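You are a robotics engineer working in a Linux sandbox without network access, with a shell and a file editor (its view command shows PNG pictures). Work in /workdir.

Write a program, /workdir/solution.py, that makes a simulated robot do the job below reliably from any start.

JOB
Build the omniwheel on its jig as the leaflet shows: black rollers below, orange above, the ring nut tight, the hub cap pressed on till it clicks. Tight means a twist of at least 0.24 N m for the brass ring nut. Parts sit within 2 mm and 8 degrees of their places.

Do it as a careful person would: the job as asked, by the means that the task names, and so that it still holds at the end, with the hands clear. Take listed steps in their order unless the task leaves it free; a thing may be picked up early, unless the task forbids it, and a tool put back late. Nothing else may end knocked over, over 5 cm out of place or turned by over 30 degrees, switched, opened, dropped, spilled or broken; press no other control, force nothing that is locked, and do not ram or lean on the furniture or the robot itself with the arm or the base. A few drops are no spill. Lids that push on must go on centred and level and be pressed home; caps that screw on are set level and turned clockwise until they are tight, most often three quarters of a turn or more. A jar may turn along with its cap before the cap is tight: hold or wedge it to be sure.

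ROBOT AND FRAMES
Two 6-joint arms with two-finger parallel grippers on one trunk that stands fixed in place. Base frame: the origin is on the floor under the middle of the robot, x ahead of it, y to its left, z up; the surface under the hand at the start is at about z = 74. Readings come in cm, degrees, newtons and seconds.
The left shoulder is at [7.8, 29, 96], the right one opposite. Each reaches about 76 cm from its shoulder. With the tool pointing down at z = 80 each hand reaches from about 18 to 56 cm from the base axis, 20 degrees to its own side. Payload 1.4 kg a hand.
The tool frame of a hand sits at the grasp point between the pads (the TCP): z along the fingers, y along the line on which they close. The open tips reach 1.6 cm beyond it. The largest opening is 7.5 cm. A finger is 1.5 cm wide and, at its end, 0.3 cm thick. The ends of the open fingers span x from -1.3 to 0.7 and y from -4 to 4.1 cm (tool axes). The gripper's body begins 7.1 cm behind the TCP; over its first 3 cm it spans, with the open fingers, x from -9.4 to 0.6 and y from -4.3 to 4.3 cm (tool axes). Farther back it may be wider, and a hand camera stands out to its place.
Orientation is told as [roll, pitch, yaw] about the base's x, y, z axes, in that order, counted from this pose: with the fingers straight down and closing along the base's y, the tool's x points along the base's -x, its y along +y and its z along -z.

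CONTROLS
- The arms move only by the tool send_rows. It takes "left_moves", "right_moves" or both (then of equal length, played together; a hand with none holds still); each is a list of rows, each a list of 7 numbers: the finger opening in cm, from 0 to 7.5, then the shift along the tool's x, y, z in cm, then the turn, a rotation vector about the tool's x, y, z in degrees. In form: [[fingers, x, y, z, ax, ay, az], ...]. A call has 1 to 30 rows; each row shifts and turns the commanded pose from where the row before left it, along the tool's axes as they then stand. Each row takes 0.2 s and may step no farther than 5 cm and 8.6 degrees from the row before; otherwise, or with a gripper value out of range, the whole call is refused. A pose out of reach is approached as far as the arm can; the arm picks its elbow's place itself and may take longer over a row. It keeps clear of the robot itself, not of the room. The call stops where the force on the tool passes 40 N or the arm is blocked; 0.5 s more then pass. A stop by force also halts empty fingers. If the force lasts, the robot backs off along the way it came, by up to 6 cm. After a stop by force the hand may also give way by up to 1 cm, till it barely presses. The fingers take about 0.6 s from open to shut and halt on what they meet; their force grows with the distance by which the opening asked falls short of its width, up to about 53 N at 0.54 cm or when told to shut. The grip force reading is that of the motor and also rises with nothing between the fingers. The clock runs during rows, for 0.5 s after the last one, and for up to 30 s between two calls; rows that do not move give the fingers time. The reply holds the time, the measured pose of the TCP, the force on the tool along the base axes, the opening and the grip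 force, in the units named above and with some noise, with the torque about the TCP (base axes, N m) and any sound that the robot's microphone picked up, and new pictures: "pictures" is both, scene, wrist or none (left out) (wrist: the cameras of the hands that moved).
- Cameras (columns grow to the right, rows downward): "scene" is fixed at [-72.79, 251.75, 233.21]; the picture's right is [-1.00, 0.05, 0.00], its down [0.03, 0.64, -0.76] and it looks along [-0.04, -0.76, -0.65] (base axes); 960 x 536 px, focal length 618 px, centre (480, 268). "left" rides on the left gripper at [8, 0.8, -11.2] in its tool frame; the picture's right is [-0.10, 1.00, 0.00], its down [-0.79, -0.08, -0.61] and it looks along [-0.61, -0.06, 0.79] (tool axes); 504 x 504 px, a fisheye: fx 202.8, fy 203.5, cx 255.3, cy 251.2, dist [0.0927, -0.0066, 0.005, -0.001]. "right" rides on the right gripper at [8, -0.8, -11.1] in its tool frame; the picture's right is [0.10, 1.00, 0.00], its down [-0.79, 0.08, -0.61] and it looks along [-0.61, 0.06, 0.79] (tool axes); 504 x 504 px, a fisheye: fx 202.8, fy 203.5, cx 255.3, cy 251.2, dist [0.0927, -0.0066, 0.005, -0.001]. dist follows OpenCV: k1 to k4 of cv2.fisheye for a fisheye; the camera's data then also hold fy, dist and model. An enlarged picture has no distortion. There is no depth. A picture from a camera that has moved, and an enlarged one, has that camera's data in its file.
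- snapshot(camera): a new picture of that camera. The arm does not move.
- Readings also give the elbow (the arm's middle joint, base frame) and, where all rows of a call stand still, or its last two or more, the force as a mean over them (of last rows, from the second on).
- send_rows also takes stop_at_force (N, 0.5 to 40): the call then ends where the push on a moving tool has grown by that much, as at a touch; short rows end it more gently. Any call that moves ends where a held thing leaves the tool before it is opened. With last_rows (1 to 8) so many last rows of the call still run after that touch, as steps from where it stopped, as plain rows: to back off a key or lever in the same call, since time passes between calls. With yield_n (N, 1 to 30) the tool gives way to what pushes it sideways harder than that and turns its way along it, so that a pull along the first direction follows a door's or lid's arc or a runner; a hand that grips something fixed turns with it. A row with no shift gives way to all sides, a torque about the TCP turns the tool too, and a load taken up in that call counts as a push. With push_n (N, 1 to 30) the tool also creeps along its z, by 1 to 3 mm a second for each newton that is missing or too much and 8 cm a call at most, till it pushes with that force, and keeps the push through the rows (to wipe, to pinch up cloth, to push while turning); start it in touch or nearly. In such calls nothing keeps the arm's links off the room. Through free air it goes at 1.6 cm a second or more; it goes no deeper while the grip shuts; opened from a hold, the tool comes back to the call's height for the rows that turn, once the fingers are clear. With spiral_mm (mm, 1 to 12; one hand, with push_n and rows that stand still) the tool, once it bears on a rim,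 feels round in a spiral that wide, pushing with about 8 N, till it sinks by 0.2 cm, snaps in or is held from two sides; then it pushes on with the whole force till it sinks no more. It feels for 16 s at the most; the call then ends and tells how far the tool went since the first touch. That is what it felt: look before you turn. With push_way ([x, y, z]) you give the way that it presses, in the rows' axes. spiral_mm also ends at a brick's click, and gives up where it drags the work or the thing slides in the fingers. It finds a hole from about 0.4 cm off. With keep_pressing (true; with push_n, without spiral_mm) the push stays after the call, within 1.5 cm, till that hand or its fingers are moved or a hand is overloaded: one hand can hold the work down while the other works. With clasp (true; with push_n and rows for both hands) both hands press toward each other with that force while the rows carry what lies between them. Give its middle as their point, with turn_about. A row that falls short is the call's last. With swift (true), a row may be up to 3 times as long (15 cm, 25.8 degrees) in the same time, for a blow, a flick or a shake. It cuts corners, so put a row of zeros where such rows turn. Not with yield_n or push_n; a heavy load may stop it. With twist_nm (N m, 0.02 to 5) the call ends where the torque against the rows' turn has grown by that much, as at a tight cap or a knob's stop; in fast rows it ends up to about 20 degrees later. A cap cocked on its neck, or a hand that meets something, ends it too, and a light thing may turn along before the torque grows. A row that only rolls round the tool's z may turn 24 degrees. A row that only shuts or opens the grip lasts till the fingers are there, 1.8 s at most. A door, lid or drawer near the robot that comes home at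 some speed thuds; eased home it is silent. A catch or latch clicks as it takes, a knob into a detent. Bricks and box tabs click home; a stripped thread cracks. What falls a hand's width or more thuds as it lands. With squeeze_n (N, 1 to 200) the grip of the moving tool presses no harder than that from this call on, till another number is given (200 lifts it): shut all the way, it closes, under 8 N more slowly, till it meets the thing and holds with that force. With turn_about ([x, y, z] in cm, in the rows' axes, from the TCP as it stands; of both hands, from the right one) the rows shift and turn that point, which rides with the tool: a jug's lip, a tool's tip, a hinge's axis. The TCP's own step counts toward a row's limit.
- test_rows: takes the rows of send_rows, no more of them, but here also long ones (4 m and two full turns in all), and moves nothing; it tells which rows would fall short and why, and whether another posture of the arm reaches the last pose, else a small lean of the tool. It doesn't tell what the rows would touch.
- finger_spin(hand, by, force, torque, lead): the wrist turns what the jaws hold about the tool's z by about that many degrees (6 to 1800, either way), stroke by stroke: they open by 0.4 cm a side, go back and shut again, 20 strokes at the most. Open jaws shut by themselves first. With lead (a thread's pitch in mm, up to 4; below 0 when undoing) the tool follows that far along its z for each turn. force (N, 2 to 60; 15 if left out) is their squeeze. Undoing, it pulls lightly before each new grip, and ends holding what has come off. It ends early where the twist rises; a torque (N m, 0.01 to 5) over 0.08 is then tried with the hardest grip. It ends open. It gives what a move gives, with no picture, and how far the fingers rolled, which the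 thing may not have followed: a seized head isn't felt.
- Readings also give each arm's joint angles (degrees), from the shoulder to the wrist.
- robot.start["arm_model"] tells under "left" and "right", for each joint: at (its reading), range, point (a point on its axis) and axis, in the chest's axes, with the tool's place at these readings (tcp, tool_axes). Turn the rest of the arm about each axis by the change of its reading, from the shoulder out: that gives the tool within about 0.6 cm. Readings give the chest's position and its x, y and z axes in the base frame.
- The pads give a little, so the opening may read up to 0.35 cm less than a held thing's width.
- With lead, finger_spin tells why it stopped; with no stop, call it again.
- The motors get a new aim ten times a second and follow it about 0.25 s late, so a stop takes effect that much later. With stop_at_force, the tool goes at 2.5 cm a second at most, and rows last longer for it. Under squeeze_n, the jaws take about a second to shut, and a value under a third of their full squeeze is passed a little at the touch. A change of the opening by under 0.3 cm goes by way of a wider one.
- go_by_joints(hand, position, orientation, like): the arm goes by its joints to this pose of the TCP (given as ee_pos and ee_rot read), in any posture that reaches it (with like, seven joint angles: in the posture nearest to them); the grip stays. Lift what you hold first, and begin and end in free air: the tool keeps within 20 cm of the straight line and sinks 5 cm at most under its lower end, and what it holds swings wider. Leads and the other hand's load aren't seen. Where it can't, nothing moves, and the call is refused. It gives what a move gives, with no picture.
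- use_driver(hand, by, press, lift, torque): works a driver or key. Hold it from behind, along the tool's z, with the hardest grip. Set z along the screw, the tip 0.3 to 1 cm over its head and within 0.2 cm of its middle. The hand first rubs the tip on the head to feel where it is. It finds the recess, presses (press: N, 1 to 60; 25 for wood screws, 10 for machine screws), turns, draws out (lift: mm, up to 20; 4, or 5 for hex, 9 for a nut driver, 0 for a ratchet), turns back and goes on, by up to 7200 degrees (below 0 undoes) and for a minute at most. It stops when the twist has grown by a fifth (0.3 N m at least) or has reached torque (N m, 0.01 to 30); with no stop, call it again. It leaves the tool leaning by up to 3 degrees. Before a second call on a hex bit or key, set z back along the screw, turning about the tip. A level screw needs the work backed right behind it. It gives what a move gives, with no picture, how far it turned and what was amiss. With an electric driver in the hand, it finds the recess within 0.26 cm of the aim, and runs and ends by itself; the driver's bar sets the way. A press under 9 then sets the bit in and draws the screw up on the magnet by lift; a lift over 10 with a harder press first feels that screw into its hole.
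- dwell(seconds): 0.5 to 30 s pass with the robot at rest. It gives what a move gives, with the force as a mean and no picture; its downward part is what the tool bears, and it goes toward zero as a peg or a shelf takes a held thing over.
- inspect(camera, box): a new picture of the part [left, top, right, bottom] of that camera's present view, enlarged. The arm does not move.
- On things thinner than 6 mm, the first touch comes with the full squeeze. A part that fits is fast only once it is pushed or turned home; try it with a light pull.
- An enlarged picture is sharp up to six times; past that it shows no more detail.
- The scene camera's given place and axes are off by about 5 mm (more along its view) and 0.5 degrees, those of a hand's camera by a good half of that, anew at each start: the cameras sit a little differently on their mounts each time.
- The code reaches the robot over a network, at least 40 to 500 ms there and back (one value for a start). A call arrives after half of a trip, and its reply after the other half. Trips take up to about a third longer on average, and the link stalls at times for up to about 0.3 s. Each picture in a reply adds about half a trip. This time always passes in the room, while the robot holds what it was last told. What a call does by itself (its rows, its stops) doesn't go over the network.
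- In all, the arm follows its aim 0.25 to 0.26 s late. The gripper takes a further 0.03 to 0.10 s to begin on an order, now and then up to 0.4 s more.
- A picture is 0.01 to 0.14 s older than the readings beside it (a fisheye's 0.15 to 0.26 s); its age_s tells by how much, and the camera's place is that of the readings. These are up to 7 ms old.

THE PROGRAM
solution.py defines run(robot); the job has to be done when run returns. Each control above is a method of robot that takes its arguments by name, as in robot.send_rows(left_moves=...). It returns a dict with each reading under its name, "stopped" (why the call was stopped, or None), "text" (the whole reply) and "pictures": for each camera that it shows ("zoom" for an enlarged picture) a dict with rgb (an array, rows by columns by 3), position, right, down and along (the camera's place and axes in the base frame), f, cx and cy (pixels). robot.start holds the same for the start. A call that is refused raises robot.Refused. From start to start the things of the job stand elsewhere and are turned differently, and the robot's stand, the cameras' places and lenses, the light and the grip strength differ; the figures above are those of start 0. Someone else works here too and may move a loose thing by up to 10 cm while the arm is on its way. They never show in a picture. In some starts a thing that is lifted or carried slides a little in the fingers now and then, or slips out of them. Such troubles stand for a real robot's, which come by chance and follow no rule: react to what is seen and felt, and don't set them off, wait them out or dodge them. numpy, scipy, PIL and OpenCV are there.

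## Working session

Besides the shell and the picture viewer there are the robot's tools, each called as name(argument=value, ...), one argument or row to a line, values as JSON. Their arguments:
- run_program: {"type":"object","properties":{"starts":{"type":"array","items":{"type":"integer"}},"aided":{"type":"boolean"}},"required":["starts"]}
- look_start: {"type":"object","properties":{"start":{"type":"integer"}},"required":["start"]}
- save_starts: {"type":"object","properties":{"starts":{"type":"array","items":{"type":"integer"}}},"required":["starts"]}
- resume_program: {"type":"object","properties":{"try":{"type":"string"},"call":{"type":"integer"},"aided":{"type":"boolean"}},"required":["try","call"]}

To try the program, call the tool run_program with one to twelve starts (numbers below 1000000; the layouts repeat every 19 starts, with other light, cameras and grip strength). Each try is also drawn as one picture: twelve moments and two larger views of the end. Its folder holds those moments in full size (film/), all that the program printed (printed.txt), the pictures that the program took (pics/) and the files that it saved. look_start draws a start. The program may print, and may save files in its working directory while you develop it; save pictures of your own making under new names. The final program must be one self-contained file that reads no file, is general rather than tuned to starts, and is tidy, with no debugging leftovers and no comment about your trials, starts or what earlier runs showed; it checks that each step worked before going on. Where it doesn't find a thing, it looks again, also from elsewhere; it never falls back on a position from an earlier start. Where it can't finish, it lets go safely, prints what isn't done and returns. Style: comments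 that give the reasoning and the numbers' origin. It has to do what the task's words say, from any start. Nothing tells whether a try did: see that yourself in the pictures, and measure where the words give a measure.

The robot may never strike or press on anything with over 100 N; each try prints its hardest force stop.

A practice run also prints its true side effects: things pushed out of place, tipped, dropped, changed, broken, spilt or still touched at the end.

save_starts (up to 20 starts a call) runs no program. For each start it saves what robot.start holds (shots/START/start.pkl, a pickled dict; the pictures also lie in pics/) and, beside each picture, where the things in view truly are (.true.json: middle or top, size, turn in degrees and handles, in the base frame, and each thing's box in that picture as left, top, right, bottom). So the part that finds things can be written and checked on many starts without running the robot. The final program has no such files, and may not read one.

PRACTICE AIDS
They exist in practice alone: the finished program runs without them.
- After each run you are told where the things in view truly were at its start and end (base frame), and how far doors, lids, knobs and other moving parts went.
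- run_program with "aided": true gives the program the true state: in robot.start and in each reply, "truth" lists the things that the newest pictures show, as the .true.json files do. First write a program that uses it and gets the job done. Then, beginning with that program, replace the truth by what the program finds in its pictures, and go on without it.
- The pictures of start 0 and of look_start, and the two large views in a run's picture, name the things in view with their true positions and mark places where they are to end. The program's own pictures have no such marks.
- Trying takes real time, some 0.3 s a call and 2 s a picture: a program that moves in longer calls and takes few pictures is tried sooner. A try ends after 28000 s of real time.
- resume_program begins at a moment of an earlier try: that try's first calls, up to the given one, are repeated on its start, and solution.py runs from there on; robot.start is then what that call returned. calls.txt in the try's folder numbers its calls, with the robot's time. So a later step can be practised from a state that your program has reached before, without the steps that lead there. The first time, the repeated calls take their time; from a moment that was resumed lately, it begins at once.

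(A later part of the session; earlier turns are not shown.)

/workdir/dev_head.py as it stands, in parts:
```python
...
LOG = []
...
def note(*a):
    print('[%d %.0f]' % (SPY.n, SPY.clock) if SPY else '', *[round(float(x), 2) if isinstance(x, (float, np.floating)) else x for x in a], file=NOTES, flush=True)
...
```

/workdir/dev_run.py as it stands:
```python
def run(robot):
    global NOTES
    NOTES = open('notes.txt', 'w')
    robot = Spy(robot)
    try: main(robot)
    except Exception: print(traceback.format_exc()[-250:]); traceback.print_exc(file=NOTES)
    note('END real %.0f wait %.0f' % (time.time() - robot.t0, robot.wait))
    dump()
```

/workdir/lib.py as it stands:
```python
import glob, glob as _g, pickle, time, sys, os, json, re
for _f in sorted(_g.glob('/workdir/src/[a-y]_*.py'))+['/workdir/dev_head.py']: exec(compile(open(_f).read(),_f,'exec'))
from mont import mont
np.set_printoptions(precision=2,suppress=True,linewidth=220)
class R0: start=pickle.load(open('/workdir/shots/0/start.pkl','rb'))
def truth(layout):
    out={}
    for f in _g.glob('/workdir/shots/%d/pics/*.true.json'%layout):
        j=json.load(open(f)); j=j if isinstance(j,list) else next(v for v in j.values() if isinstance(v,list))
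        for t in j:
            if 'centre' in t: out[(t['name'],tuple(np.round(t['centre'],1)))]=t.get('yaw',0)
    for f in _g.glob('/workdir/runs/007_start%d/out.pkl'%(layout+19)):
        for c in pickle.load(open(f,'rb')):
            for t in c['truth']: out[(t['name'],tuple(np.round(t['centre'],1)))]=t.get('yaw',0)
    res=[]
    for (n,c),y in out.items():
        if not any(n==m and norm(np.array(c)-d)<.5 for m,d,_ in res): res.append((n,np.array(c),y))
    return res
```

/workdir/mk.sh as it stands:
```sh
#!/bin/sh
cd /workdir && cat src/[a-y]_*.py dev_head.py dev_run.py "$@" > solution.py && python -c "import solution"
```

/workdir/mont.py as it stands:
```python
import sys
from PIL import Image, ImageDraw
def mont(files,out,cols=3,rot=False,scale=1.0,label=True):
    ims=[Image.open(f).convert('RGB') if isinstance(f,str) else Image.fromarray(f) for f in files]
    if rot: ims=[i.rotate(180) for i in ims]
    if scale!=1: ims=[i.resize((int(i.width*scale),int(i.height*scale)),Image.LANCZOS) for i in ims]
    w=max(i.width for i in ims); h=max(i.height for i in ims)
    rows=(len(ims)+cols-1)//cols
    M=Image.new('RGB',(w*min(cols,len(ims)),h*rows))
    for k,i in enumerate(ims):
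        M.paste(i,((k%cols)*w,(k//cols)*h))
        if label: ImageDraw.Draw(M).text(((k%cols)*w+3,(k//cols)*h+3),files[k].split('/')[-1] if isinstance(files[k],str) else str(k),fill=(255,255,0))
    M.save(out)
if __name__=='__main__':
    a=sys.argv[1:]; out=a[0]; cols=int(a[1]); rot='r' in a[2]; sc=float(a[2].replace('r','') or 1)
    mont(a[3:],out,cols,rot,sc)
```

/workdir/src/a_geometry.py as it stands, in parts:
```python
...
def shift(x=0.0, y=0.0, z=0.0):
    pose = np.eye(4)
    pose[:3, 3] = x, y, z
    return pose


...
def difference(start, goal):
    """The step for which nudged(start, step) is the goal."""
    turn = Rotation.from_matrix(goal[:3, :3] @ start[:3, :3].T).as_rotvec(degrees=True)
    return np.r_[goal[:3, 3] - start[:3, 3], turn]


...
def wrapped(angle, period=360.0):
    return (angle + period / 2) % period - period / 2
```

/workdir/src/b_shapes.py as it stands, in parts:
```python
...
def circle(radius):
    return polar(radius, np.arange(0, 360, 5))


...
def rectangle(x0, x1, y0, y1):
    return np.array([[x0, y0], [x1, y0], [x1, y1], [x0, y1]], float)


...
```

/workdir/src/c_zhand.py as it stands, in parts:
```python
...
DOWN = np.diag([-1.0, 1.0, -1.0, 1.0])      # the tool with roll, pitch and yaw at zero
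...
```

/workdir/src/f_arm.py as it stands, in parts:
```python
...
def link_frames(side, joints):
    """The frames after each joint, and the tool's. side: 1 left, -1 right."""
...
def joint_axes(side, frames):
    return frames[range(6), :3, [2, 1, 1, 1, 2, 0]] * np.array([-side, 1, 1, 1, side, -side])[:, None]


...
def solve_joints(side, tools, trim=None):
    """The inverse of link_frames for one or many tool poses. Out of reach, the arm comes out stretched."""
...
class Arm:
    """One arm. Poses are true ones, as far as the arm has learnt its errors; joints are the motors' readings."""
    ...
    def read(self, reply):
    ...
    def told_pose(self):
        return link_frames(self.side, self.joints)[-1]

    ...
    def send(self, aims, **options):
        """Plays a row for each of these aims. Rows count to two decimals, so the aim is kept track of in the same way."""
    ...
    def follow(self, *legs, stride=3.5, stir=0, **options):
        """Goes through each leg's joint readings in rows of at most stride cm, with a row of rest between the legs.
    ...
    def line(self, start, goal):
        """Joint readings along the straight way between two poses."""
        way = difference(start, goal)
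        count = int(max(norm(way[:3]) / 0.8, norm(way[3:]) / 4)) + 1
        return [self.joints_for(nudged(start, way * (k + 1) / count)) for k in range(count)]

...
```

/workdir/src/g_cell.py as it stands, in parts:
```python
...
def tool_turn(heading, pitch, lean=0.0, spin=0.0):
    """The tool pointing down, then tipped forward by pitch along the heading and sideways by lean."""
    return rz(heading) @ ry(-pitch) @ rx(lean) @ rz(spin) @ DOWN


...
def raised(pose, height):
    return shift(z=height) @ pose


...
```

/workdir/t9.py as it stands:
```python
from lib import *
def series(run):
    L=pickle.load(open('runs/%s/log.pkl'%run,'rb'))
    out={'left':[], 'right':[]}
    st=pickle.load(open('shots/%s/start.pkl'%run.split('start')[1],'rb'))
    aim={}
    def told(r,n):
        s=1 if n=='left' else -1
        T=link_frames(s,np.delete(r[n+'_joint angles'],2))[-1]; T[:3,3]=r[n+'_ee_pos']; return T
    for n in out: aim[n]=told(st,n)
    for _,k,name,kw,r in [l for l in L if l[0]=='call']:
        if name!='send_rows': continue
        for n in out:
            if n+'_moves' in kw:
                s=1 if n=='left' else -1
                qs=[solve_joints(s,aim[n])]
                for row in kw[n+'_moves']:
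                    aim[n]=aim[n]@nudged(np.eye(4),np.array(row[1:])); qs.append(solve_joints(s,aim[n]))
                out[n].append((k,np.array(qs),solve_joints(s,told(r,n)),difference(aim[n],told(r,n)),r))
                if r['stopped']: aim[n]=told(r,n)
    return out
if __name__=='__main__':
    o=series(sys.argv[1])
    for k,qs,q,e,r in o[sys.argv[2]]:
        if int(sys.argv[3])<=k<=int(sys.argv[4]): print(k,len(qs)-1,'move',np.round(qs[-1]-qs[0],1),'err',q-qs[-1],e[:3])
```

View /workdir/my/a.png

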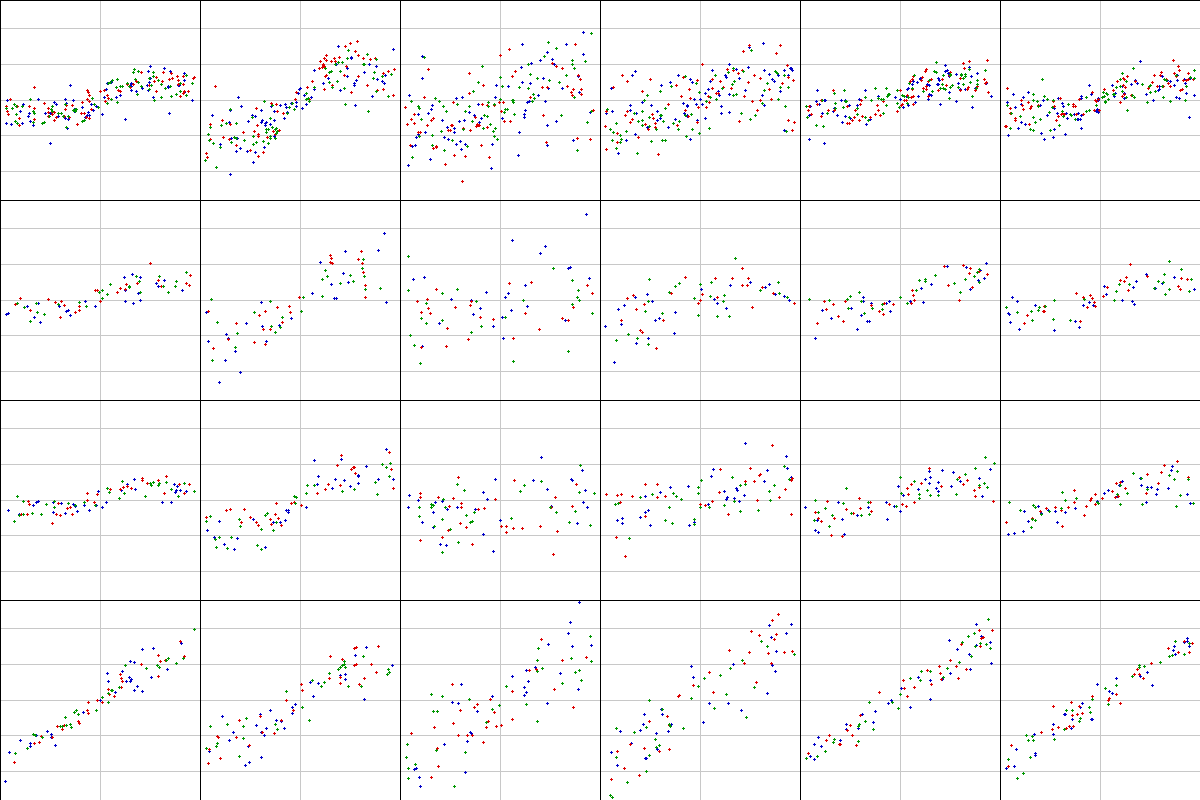

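```bash
cd /workdir; cat > t10.py <<'EOF'
from lib import *
O=[pickle.load(open('runs/023_start%d/log.pkl'%s,'rb'))[-1][1] for s in (4,8,7)]
def data(modes):
    R=[]
    for o in O:
        for m in modes:
            for p,c in zip(o[m],o[m][1:]):
                q,a0,s,dq,F,t=c; R.append(dict(res=s-dq,s=s,sg=np.tanh(s/.4),prev=a0-q,step=q+s-a0,sstep=np.tanh((q+s-a0)/.2),dq=np.tanh(dq/.2),pdq=np.tanh(p[3]/.2),q=q,aim=q+s,end=q+dq))
    return {k:np.array([r[k] for r in R]) for k in R[0]}
for modes in (['one','rest'],['ramp']):
    D=data(modes); print(modes,len(D['s']),'sd',D['res'].std(0))
    for keys in (['sg'],['s'],['sg','s'],['sg','s','prev'],['sg','s','prev','sstep'],['sg','s','prev','pdq']):
        X=np.hstack([D[k] for k in keys]+[np.ones((len(D['s']),1))]); B=np.linalg.lstsq(X,D['res'],rcond=None)[0]; r=D['res']-X@B
        print(keys,r.std(0)*np.sqrt(len(X)/(len(X)-X.shape[1])))
        if keys==['sg','s','prev']:
            if len(modes)>1: print(B.T); print(np.corrcoef(r.T))
            e=np.array([difference(link_frames(1,a)[-1],link_frames(1,a+x)[-1]) for a,x in zip(D['aim'],r)]); print('cart',e.std(0))
EOF
python t10.py
```

```text
['one', 'rest'] 279 sd [0.21 0.44 0.41 0.33 0.23 0.23]
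['sg'] [0.12 0.21 0.36 0.27 0.14 0.14]
['s'] [0.14 0.25 0.37 0.27 0.15 0.15]
['sg', 's'] [0.12 0.22 0.36 0.27 0.14 0.14]
['sg', 's', 'prev'] [0.12 0.21 0.35 0.26 0.14 0.14]
[[ 0.21 -0.02 -0.01  0.   -0.02  0.05 -0.01  0.02  0.01  0.    0.03 -0.04  0.06  0.01 -0.02 -0.05  0.    0.11  0.02]
 [ 0.01  0.37  0.01 -0.01  0.    0.01  0.    0.04 -0.01  0.01 -0.    0.02  0.06 -0.04 -0.22 -0.09  0.01  0.12 -0.05]
 [-0.02 -0.04  0.19 -0.05 -0.04 -0.08 -0.    0.05 -0.01  0.02  0.04  0.04 -0.12 -0.02  0.27  0.01 -0.06 -0.11 -0.04]
 [ 0.03  0.07  0.01  0.15 -0.03  0.04  0.01 -0.07  0.02  0.06  0.02 -0.01  0.08 -0.03 -0.11  0.08  0.02  0.02 -0.03]
 [-0.02 -0.01  0.01  0.02  0.17  0.06  0.03  0.01  0.   -0.01  0.03 -0.05  0.01  0.02 -0.06 -0.07  0.02  0.06  0.05]
 [-0.03  0.06  0.    0.   -0.02  0.19  0.02 -0.05  0.01  0.    0.02  0.01  0.12  0.02 -0.06 -0.08 -0.01  0.1   0.01]]
[[ 1.    0.03 -0.05  0.01  0.51  0.39]
 [ 0.03  1.   -0.72  0.57 -0.    0.01]
 [-0.05 -0.72  1.   -0.82 -0.09  0.01]
 [ 0.01  0.57 -0.82  1.    0.01 -0.03]
 [ 0.51 -0.   -0.09  0.01  1.    0.38]
 [ 0.39  0.01  0.01 -0.03  0.38  1.  ]]
cart [0.08 0.09 0.12 0.13 0.19 0.14]
['sg', 's', 'prev', 'sstep'] [0.11 0.21 0.35 0.26 0.14 0.14]
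['sg', 's', 'prev', 'pdq'] [0.11 0.2  0.33 0.26 0.14 0.14]
['ramp'] 87 sd [0.16 0.36 0.28 0.27 0.25 0.22]
['sg'] [0.09 0.16 0.27 0.23 0.15 0.13]
['s'] [0.1  0.18 0.27 0.22 0.15 0.13]
['sg', 's'] [0.09 0.15 0.27 0.22 0.15 0.13]
['sg', 's', 'prev'] [0.09 0.16 0.26 0.21 0.14 0.12]
cart [0.06 0.07 0.09 0.13 0.16 0.12]
['sg', 's', 'prev', 'sstep'] [0.09 0.16 0.26 0.21 0.15 0.13]
['sg', 's', 'prev', 'pdq'] [0.09 0.16 0.26 0.21 0.15 0.13]
```

```bash
cd /workdir; cat > x8.py <<'EOF'
def main(robot):
    arm = Arm(robot, 'left'); out = {}; rng = np.random.default_rng(5)
    T = shift(48, 5, 92) @ tool_turn(-30, 28); q0 = solve_joints(1, T)
    Arm(robot, 'right').follow([np.array([-30, 5, 100, 70, 90, 0.])])
    arm.follow([q0])
    F = lambda q: link_frames(1, q)[-1]
    for mode, n in (('slow', 40), ('yield', 30), ('joints', 60)):
        for k in range(n):
            q = arm.joints; a0 = solve_joints(1, arm.aim)
            s = rng.uniform(0, 1.8, 6) * np.sign(q0 - q + rng.normal(0, 1.0, 6))
            G = F(q + s)
            if mode == 'joints':
                r = arm.read(robot.go_by_joints(hand='left', position=G[:3, 3].tolist(), orientation=Rotation.from_matrix((G @ DOWN)[:3, :3]).as_euler('xyz', degrees=True).tolist())); arm.aim = G
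                if k < 2: note(r['text'], Rotation.from_matrix((G @ DOWN)[:3, :3]).as_euler('xyz', degrees=True))
            elif mode == 'slow': r = arm.send([G], stop_at_force=30)
            else: r = arm.send([G], yield_n=25)
            out.setdefault(mode, []).append((q, a0, s, arm.joints - q, arm.force, r['clock']))
    LOG.append(('out', out))
EOF
./mk.sh x8.py
```

```text
(no output)
```

run_program(
  starts=[4],
  aided=true,
)

```text
start 4: the program ran to its end; ended at 130 s after 132 calls; force stops 0; side effects: none; picture: runs/024_start4/film.png
truly, at the start (base frame, cm): wheel hub middle [63.7, -18.9, 78.2], turned -167.0 degrees; grey lower disc middle [69.9, 31.8, 74.6], turned -137.0 degrees; white middle disc middle [62.9, 14.6, 75.1], turned -83.0 degrees; blue top disc middle [64.3, -4.7, 75.3], turned -98.0 degrees; black barrel roller middle [37.0, 24.1, 75.0], turned 28.0 degrees; black barrel roller middle [56.1, 4.2, 75.0], turned -118.0 degrees; black barrel roller middle [36.8, 7.9, 75.0], turned -77.0 degrees; black barrel roller middle [45.1, 20.0, 75.4], turned -83.0 degrees; black barrel roller middle [39.1, 14.3, 75.0], turned -56.0 degrees; black barrel roller middle [39.3, -1.9, 75.0], turned 83.0 degrees; orange barrel roller middle [33.0, -4.4, 75.0], turned -1.0 degrees; orange barrel roller middle [57.6, -26.7, 75.0], turned 15.0 degrees; orange barrel roller middle [32.0, -22.8, 75.0], turned 126.0 degrees; orange barrel roller middle [44.7, -3.3, 75.8], turned 61.0 degrees; orange barrel roller middle [53.2, -32.0, 75.0], turned -17.0 degrees; orange barrel roller middle [39.9, -8.8, 75.0], turned -31.0 degrees
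truly, at the end (base frame, cm): wheel hub middle [63.7, -18.9, 78.2], turned -167.0 degrees; grey lower disc middle [69.9, 31.8, 74.6], turned -137.0 degrees; white middle disc middle [62.9, 14.6, 75.1], turned -83.0 degrees; blue top disc middle [64.3, -4.7, 75.3], turned -98.0 degrees; black barrel roller middle [37.0, 24.1, 75.0], turned 28.0 degrees; black barrel roller middle [56.1, 4.2, 75.0], turned -118.0 degrees; black barrel roller middle [36.8, 7.9, 75.0], turned -77.0 degrees; black barrel roller middle [45.1, 20.0, 75.4], turned -83.0 degrees; black barrel roller middle [39.1, 14.3, 75.0], turned -56.0 degrees; black barrel roller middle [39.3, -1.9, 75.0], turned 83.0 degrees; orange barrel roller middle [33.0, -4.4, 75.0], turned -1.0 degrees; orange barrel roller middle [57.6, -26.7, 75.0], turned 15.0 degrees; orange barrel roller middle [32.0, -22.8, 75.0], turned 126.0 degrees; orange barrel roller middle [44.7, -3.3, 75.8], turned 61.0 degrees; orange barrel roller middle [53.2, -32.0, 75.0], turned -17.0 degrees; orange barrel roller middle [39.9, -8.8, 75.0], turned -31.0 degrees
```

```bash
cd /workdir; head -c 900 runs/024_start4/notes.txt; cat > t10.py <<'EOF'
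from lib import *
O=[pickle.load(open('runs/024_start4/log.pkl','rb'))[-1][1]]
S=200; im=np.full((3*S,6*S,3),255,np.uint8)
for r,mode in enumerate(O[0]):
    print(mode,np.diff([x[-1] for x in O[0][mode]]).mean())
    for j in range(6):
        P=lambda x,y:(int(j*S+S/2+x/1.9*S/2),int(r*S+S/2-y/1.4*S/2))
        for y in (-1,-.5,0,.5,1): cv2.line(im,P(-1.9,y),P(1.9,y),(200,200,200))
        cv2.line(im,P(0,-1.4),P(0,1.4),(200,200,200)); cv2.rectangle(im,P(-1.9,1.4),P(1.9,-1.4),(0,0,0))
        for o,c in zip(O,[(200,0,0),(0,0,220),(0,150,0)]):
            for q,a0,s,dq,F,t in o[mode]: cv2.circle(im,P(s[j],s[j]-dq[j]),1,c,-1)
cv2.imwrite('my/a.png',im)
EOF
python t10.py
```

```text
[73 79] clock: 78.8
left_ee_pos: [47.86, 6.16, 91.58]
left_ee_rot: [-0.2, -26.2, -29.0]
left_wrist_force: [-1.0, 0.5, -1.5]
left_ft_torque: [-0.01, -0.05, 0.03]
left_finger_gap: 7.49
left_gripper_force: 0.1
left_joint angles: [29.6, 33.2, 0.0, 77.5, 43.2, 90.1, 0.6]
left_elbow: [20.28, 21.78, 118.07]
right_ee_pos: [29.65, -43.65, 97.65]
right_ee_rot: [-0.1, -4.8, -30.1]
right_wrist_force: [1.0, -0.6, 1.3]
right_ft_torque: [0.01, -0.01, 0.0]
right_finger_gap: 7.51
right_gripper_force: 0.1
right_joint angles: [-30.0, 5.3, 0.0, 99.2, 70.7, 90.1, 0.1]
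right_elbow: [9.71, -32.25, 122.19]
chest position: [-0.01, -0.0, 95.98]
chest axes: [[1.0, 0.0, 0.0], [0.0, 1.0, 0.0], [0.0, 0.0, 1.0]] [ -0.27 -26.76 -28.77]
[74 80] clock: 79.7
left_ee_pos: [47.9, 5.91, 91.77]
left_ee_rot: [0.9, -26.8, -30.6]
left_wrist_force: [-4.6, 2.3, -1.6]
left_ft_torque: [-0.07, -0.04, 0.03]
left_finger_gap: 7.49
left_slow 1.2025641025641027
yield 0.8689655172413794
joints 0.8694915254237288
```

View /workdir/my/a.png

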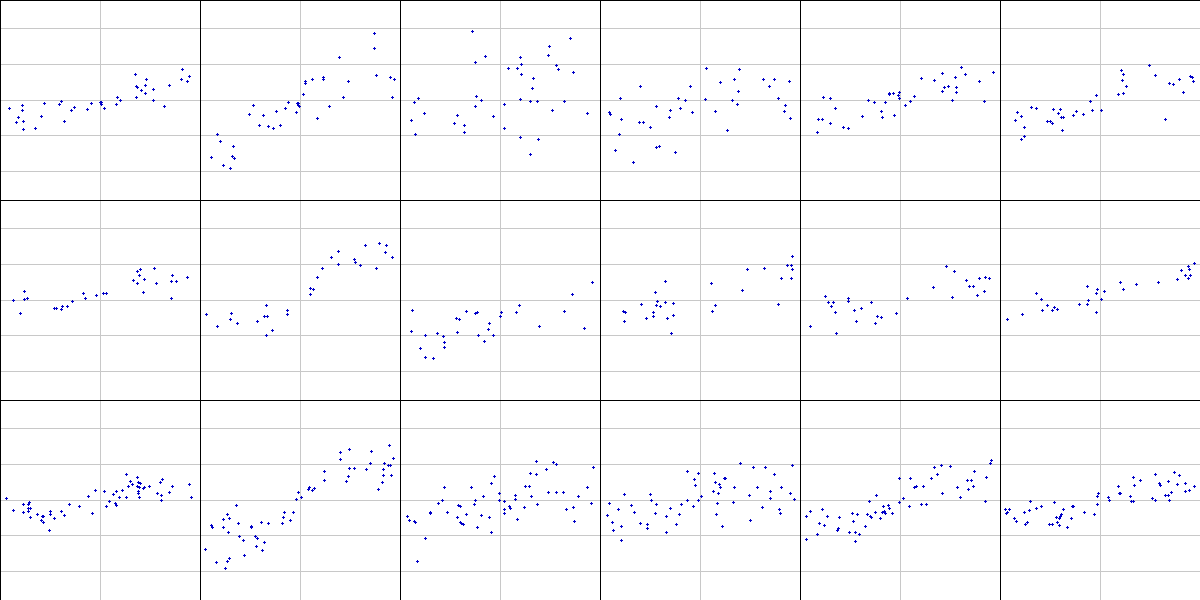

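```bash
cd /workdir; cat > t10.py <<'EOF'
from t9 import *
O=pickle.load(open('runs/024_start4/log.pkl','rb'))[-1][1]
for m in O:
    s=np.array([x[2] for x in O[m]]); res=s-np.array([x[3] for x in O[m]]); q=O[m][0][0]; r=[]; co=[]
    for j in range(6):
        X=np.c_[np.tanh(s[:,j]/.4),np.ones(len(s))]; b=np.linalg.lstsq(X,res[:,j],rcond=None)[0]; r.append(res[:,j]-X@b); co.append(b[0])
    e=np.array([difference(link_frames(1,q)[-1],link_frames(1,q+x)[-1]) for x in np.array(r).T]); print(m,np.array(co),np.std(r,1),'cart',e.std(0))
def jac(side,q):
    fr=link_frames(side,q); ax=joint_axes(side,fr); return np.c_[np.cross(ax,fr[-1,:3,3]-fr[:6,:3,3])/100,ax]
for run in ['018_start4','019_start4','020_start13','022_start4','022_start1','022_start8','023_start4','023_start7']:
  try: o=series(run)
  except Exception as e: print(run,e); continue
  for n,side in (('left',1),('right',-1)):
    D=[(qs[-1]-q,jac(side,q)@np.r_[r[n+'_wrist_force'],r[n+'_ft_torque']]) for k,qs,q,e,r in o[n] if q[2]>45]
    if len(D)<30: continue
    x,y=np.array(D).transpose(1,2,0)
    print(run,n,len(D),'K Nm/deg',np.round([-(a@b)/(a@a) for a,b in zip(x,y)],3).tolist(),'corr',np.array([np.corrcoef(a,b)[0,1] for a,b in zip(x,y)]))
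EOF
python t10.py
```

```text
slow [0.19 0.44 0.13 0.21 0.21 0.26] [0.12 0.25 0.41 0.26 0.14 0.14] cart [0.09 0.1  0.15 0.15 0.18 0.13]
yield [0.17 0.45 0.19 0.23 0.2  0.23] [0.1  0.13 0.19 0.19 0.14 0.1 ] cart [0.07 0.06 0.11 0.14 0.18 0.13]
joints [0.17 0.49 0.18 0.17 0.29 0.19] [0.1  0.18 0.22 0.22 0.15 0.11] cart [0.06 0.07 0.11 0.14 0.21 0.13]
018_start4 left 115 K Nm/deg [-0.003, 0.007, -0.001, -0.0, 0.003, 0.0] corr [ 0.17  0.04 -0.   -0.02 -0.16 -0.07]
018_start4 right 105 K Nm/deg [-0.001, -0.005, 0.004, -0.005, -0.001, -0.002] corr [ 0.05  0.34 -0.25  0.12 -0.13  0.04]
019_start4 left 161 K Nm/deg [0.334, -0.397, 0.139, 0.005, -0.152, 0.04] corr [-0.15  0.39 -0.47  0.32  0.06 -0.44]
020_start13 left 287 K Nm/deg [-0.184, 0.103, 0.122, 0.011, 0.028, -0.01] corr [ 0.05 -0.1  -0.12 -0.01  0.03 -0.  ]
022_start4 left 42 K Nm/deg [0.226, 0.603, 1.001, -0.059, -0.042, 0.115] corr [-0.24 -0.5  -0.45  0.07  0.1  -0.48]
022_start4 right 44 K Nm/deg [0.231, -0.247, 0.63, -0.334, -0.104, 0.096] corr [-0.16  0.22 -0.39  0.18  0.22 -0.38]
022_start1 left 115 K Nm/deg [0.497, 0.18, 0.19, 0.233, 0.004, 0.066] corr [-0.24 -0.12 -0.11 -0.13 -0.04 -0.27]
022_start1 right 54 K Nm/deg [-0.018, 0.02, 0.443, 0.109, 0.083, 0.004] corr [ 0.03 -0.   -0.17 -0.1  -0.23  0.  ]
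022_start8 left 135 K Nm/deg [0.668, 0.17, 0.448, 0.07, -0.037, 0.057] corr [-0.31 -0.22 -0.2   0.01  0.08 -0.23]
023_start4 left 156 K Nm/deg [0.265, 0.064, 0.518, 0.132, 0.06, 0.054] corr [-0.19 -0.02 -0.17 -0.05 -0.12 -0.24]
023_start7 left 156 K Nm/deg [0.484, -0.089, 0.355, 0.42, 0.037, 0.047] corr [-0.31  0.09 -0.12 -0.16 -0.13 -0.22]
```

```bash
cd /workdir; cat > x8.py <<'EOF'
def main(robot):
    arm = Arm(robot, 'left'); rng = np.random.default_rng(5)
    T = shift(50, 36, 80) @ tool_turn(8, 28)
    Arm(robot, 'right').follow([np.array([-30, 5, 100, 70, 90, 0.])])
    arm.opening = 3
    arm.follow([solve_joints(1, raised(T, 12))], [solve_joints(1, T)])
    F = lambda q: link_frames(1, q)[-1]
    for k in range(12):
        arm.follow([solve_joints(1, raised(T, -k * .6))])
        if arm.told_pose[2, 3] > arm.aim[2, 3] + 1: break
    q = arm.joints; fr = link_frames(1, q); ax = joint_axes(1, fr); J = np.c_[np.cross(ax, fr[-1, :3, 3] - fr[:6, :3, 3]) / 100, ax]
    C = np.degrees(1 / np.array([80, 80, 80, 20, 20, 20.]))
    for k in range(40):
        f = rng.uniform(6, 18); w = np.r_[rng.uniform(-.3, .3, 2) * f, -f, rng.uniform(-.012, .012) * f, 0, rng.uniform(-.012, .012) * f]
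        arm.follow([q + C * (J @ w)], stride=1.5); note(w, arm.force, arm.torque, difference(F(q), arm.told_pose))
    arm.follow([solve_joints(1, T)])
EOF
./mk.sh x8.py; python - <<'EOF'
from lib import *
for l in range(19):
    far=[(round(np.hypot(c[0]-6,abs(c[1])-30),1),n.split()[0]+n.split()[-1][0],c[:2].tolist(),round(wrapped(y-np.degrees(np.arctan2(c[1]-30*np.sign(c[1]),c[0]-6)),180))) for n,c,y in truth(l)]
    print(l,len(far),[f for f in sorted(far)[::-1] if f[0]>66])
EOF
```

```text
0 17 [(np.float64(70.0), 'oranger', [70.1, -1.9], -16), (np.float64(68.6), 'greyd', [74.6, 32.0], -3)]
1 17 []
2 16 [(np.float64(67.6), 'blackr', [67.2, -1.3], -61), (np.float64(67.2), 'greyd', [72.9, 36.1], 34)]
3 18 []
4 21 [(np.float64(86.1), 'leafletl', [87.2, 1.4], -73)]
5 18 [(np.float64(67.6), 'blackr', [73.6, 32.4], -18)]
6 16 [(np.float64(67.8), 'blackr', [69.5, -6.3], 51)]
7 18 [(np.float64(68.8), 'greyd', [74.8, 28.8], -11)]
8 20 [(np.float64(83.4), 'leafletl', [87.1, 10.7], -77), (np.float64(75.7), 'notebookn', [81.0, -40.0], -89)]
9 17 [(np.float64(69.3), 'oranger', [74.1, -17.4], -58), (np.float64(67.9), 'blackr', [69.5, 5.9], -17)]
10 16 [(np.float64(67.6), 'blued', [66.8, -0.4], 36)]
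11 16 [(np.float64(68.3), 'oranger', [68.7, -3.0], 18), (np.float64(66.7), 'blackr', [70.1, 11.4], -31)]
12 16 [(np.float64(70.3), 'blued', [71.3, -4.0], -51), (np.float64(67.0), 'blackr', [69.1, 7.4], -15)]
13 16 [(np.float64(74.6), 'blackr', [80.6, 30.2], -54), (np.float64(71.0), 'oranger', [70.7, -0.7], -87), (np.float64(67.2), 'oranger', [69.3, 7.4], 69)]
14 16 []
15 16 [(np.float64(68.5), 'blackr', [68.6, -2.1], -58)]
16 16 []
17 16 []
18 16 [(np.float64(66.6), 'greyd', [72.6, 29.8], 50)]
```

run_program(
  starts=[4],
  aided=true,
)

```text
start 4: the program ran to its end; ended at 56 s after 50 calls; force stops 0; side effects: ball is still touched; ball does not stay where it was left; picture: runs/025_start4/film.png
truly, at the start (base frame, cm): wheel hub middle [63.7, -18.9, 78.2], turned -167.0 degrees; grey lower disc middle [69.9, 31.8, 74.6], turned -137.0 degrees; white middle disc middle [62.9, 14.6, 75.1], turned -83.0 degrees; blue top disc middle [64.3, -4.7, 75.3], turned -98.0 degrees; black barrel roller middle [37.0, 24.1, 75.0], turned 28.0 degrees; black barrel roller middle [56.1, 4.2, 75.0], turned -118.0 degrees; black barrel roller middle [36.8, 7.9, 75.0], turned -77.0 degrees; black barrel roller middle [45.1, 20.0, 75.4], turned -83.0 degrees; black barrel roller middle [39.1, 14.3, 75.0], turned -56.0 degrees; black barrel roller middle [39.3, -1.9, 75.0], turned 83.0 degrees; orange barrel roller middle [33.0, -4.4, 75.0], turned -1.0 degrees; orange barrel roller middle [57.6, -26.7, 75.0], turned 15.0 degrees; orange barrel roller middle [32.0, -22.8, 75.0], turned 126.0 degrees; orange barrel roller middle [44.7, -3.3, 75.8], turned 61.0 degrees; orange barrel roller middle [53.2, -32.0, 75.0], turned -17.0 degrees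; orange barrel roller middle [39.9, -8.8, 75.0], turned -31.0 degrees
truly, at the end (base frame, cm): wheel hub middle [63.7, -18.9, 78.2], turned -167.0 degrees; grey lower disc middle [69.9, 31.8, 74.6], turned -137.0 degrees; white middle disc middle [62.9, 14.6, 75.1], turned -83.0 degrees; blue top disc middle [64.3, -4.7, 75.3], turned -98.0 degrees; black barrel roller middle [37.0, 24.1, 75.0], turned 28.0 degrees; black barrel roller middle [56.1, 4.2, 75.0], turned -118.0 degrees; black barrel roller middle [36.8, 7.9, 75.0], turned -77.0 degrees; black barrel roller middle [45.1, 20.0, 75.4], turned -83.0 degrees; black barrel roller middle [39.1, 14.3, 75.0], turned -56.0 degrees; black barrel roller middle [39.3, -1.9, 75.0], turned 83.0 degrees; orange barrel roller middle [33.0, -4.4, 75.0], turned -1.0 degrees; orange barrel roller middle [57.6, -26.7, 75.0], turned 15.0 degrees; orange barrel roller middle [32.0, -22.8, 75.0], turned 126.0 degrees; orange barrel roller middle [44.7, -3.3, 75.8], turned 61.0 degrees; orange barrel roller middle [53.2, -32.0, 75.0], turned -17.0 degrees; orange barrel roller middle [39.9, -8.8, 75.0], turned -31.0 degrees
```

```bash
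cd /workdir; head -8 runs/025_start4/notes.txt; cat > t10.py <<'EOF'
from t9 import *
def jac(side,q):
    fr=link_frames(side,q); ax=joint_axes(side,fr); return np.c_[np.cross(ax,fr[-1,:3,3]-fr[:6,:3,3])/100,ax]
o=series('025_start4'); n='left'
D=[(qs[-1]-q,jac(1,q)@np.r_[r[n+'_wrist_force'],r[n+'_ft_torque']]) for k,qs,q,e,r in o[n] if q[2]>45]
x,y=np.array(D).transpose(1,2,0)
print(len(D),'K Nm/rad',np.degrees([-(a@b)/(a@a) for a,b in zip(x,y)]),np.degrees([-(b@b)/(a@b) for a,b in zip(x,y)]),'corr',np.array([np.corrcoef(a,b)[0,1] for a,b in zip(x,y)]),x.std(1))
for a,b in D[-14:]: print(a,b)
EOF
python t10.py
```

```text
[10 13] [  2.89   0.14 -15.66  -0.08   0.    -0.17] [-1.9  0.1 14.9] [-0.21  0.14 -0.03] [-0.1  -0.05 -0.22 -0.18  0.18 -0.32]
[11 14] [ -0.58  -2.89 -10.6   -0.11   0.     0.13] [ 1.   2.2 10.8] [-0.18  0.07 -0.05] [-0.1  -0.14 -0.15 -0.48  0.24 -0.03]
[12 15] [ -2.2   -0.54 -13.83   0.16   0.     0.13] [ 0.2  0.6 17. ] [-0.25  0.15 -0.01] [-0.21  0.21 -0.28 -0.23  0.27  0.52]
[13 16] [ -1.04  -0.07 -16.13   0.07   0.    -0.17] [-1.6  0.8 17.9] [-0.3   0.13 -0.02] [-0.17  0.01 -0.32 -0.66  0.11 -0.19]
[14 17] [ -1.74   2.89 -12.67  -0.13   0.     0.05] [-2.5  0.  12.8] [-0.24  0.1  -0.11] [-0.21  0.37 -0.26 -0.9   0.08  0.52]
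[15 18] [ -2.69   3.9  -16.44   0.15   0.    -0.19] [-2.9 -2.7 18. ] [-0.36  0.08 -0.03] [-0.37  0.44 -0.39 -0.82  0.08  0.18]
[16 19] [ -4.34   0.03 -14.49  -0.02   0.    -0.1 ] [ 2.9  1.2 16. ] [-0.3   0.14 -0.02] [-0.35  0.02 -0.4  -1.19  0.04  0.03]
[17 20] [ 1.82 -1.09 -9.9  -0.08  0.    0.05] [-4.7  0.2  8.5] [-0.08 -0.01  0.04] [-0.06 -0.07 -0.1  -0.9  -0.53 -0.04]
49 K Nm/rad [61.85 77.64 80.89 11.49 11.04 10.25] [82.84 79.07 84.8  14.87 14.81 17.99] corr [-0.83 -0.97 -0.93 -0.77 -0.86 -0.74] [0.39 1.57 1.04 1.79 0.91 0.31]
[-0.2   2.54  1.26  1.83  0.89 -0.27] [ 0.4  -2.   -0.5   0.15 -0.21  0.09]
[-0.18  3.17  1.39  2.19  1.04 -0.5 ] [ 0.8  -4.64 -2.44 -0.51 -0.46  0.09]
[-0.54  4.42  2.86  4.49  1.44 -0.6 ] [ 0.34 -7.17 -4.4  -1.24 -0.33  0.11]
[ 0.18  3.44  1.77  1.99  0.39 -0.44] [-0.35 -4.6  -2.91 -0.82 -0.04  0.06]
[ 0.06  2.26  1.7   2.79  0.35 -0.4 ] [ 0.23 -3.1  -2.09 -0.66 -0.16  0.1 ]
[ 0.37  1.97  1.05  1.43  0.5  -0.06] [ 0.04 -2.89 -2.03 -0.71 -0.1   0.1 ]
[ 0.3   3.57  2.07  2.98  0.43 -0.31] [-0.14 -5.6  -3.28 -0.83 -0.15  0.1 ]
[ 0.83  3.63  1.98  2.63 -0.12  0.05] [-0.94 -5.12 -2.84 -0.68  0.14 -0.04]
[ 0.38  5.47  3.59  6.06 -0.13 -0.35] [-0.4  -7.5  -4.64 -1.33 -0.11  0.08]
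[-0.05  2.16  0.95  2.58  1.04 -0.1 ] [ 0.3  -2.01 -0.66  0.02 -0.18  0.03]
[ 0.59  3.21  1.66  4.77  0.09 -0.05] [-0.21 -3.67 -1.47 -0.15 -0.07  0.08]
[0.59 4.11 1.63 4.72 0.03 0.26] [-0.99 -5.29 -3.31 -0.97  0.19 -0.02]
[ 0.57  2.62  0.73  2.24 -0.27  0.07] [-0.5  -2.56 -0.34  0.37  0.08 -0.05]
[ 0.19 -0.67  0.02  0.36  0.14  0.06] [-0.13  0.82  0.76  0.28 -0.    0.  ]
```

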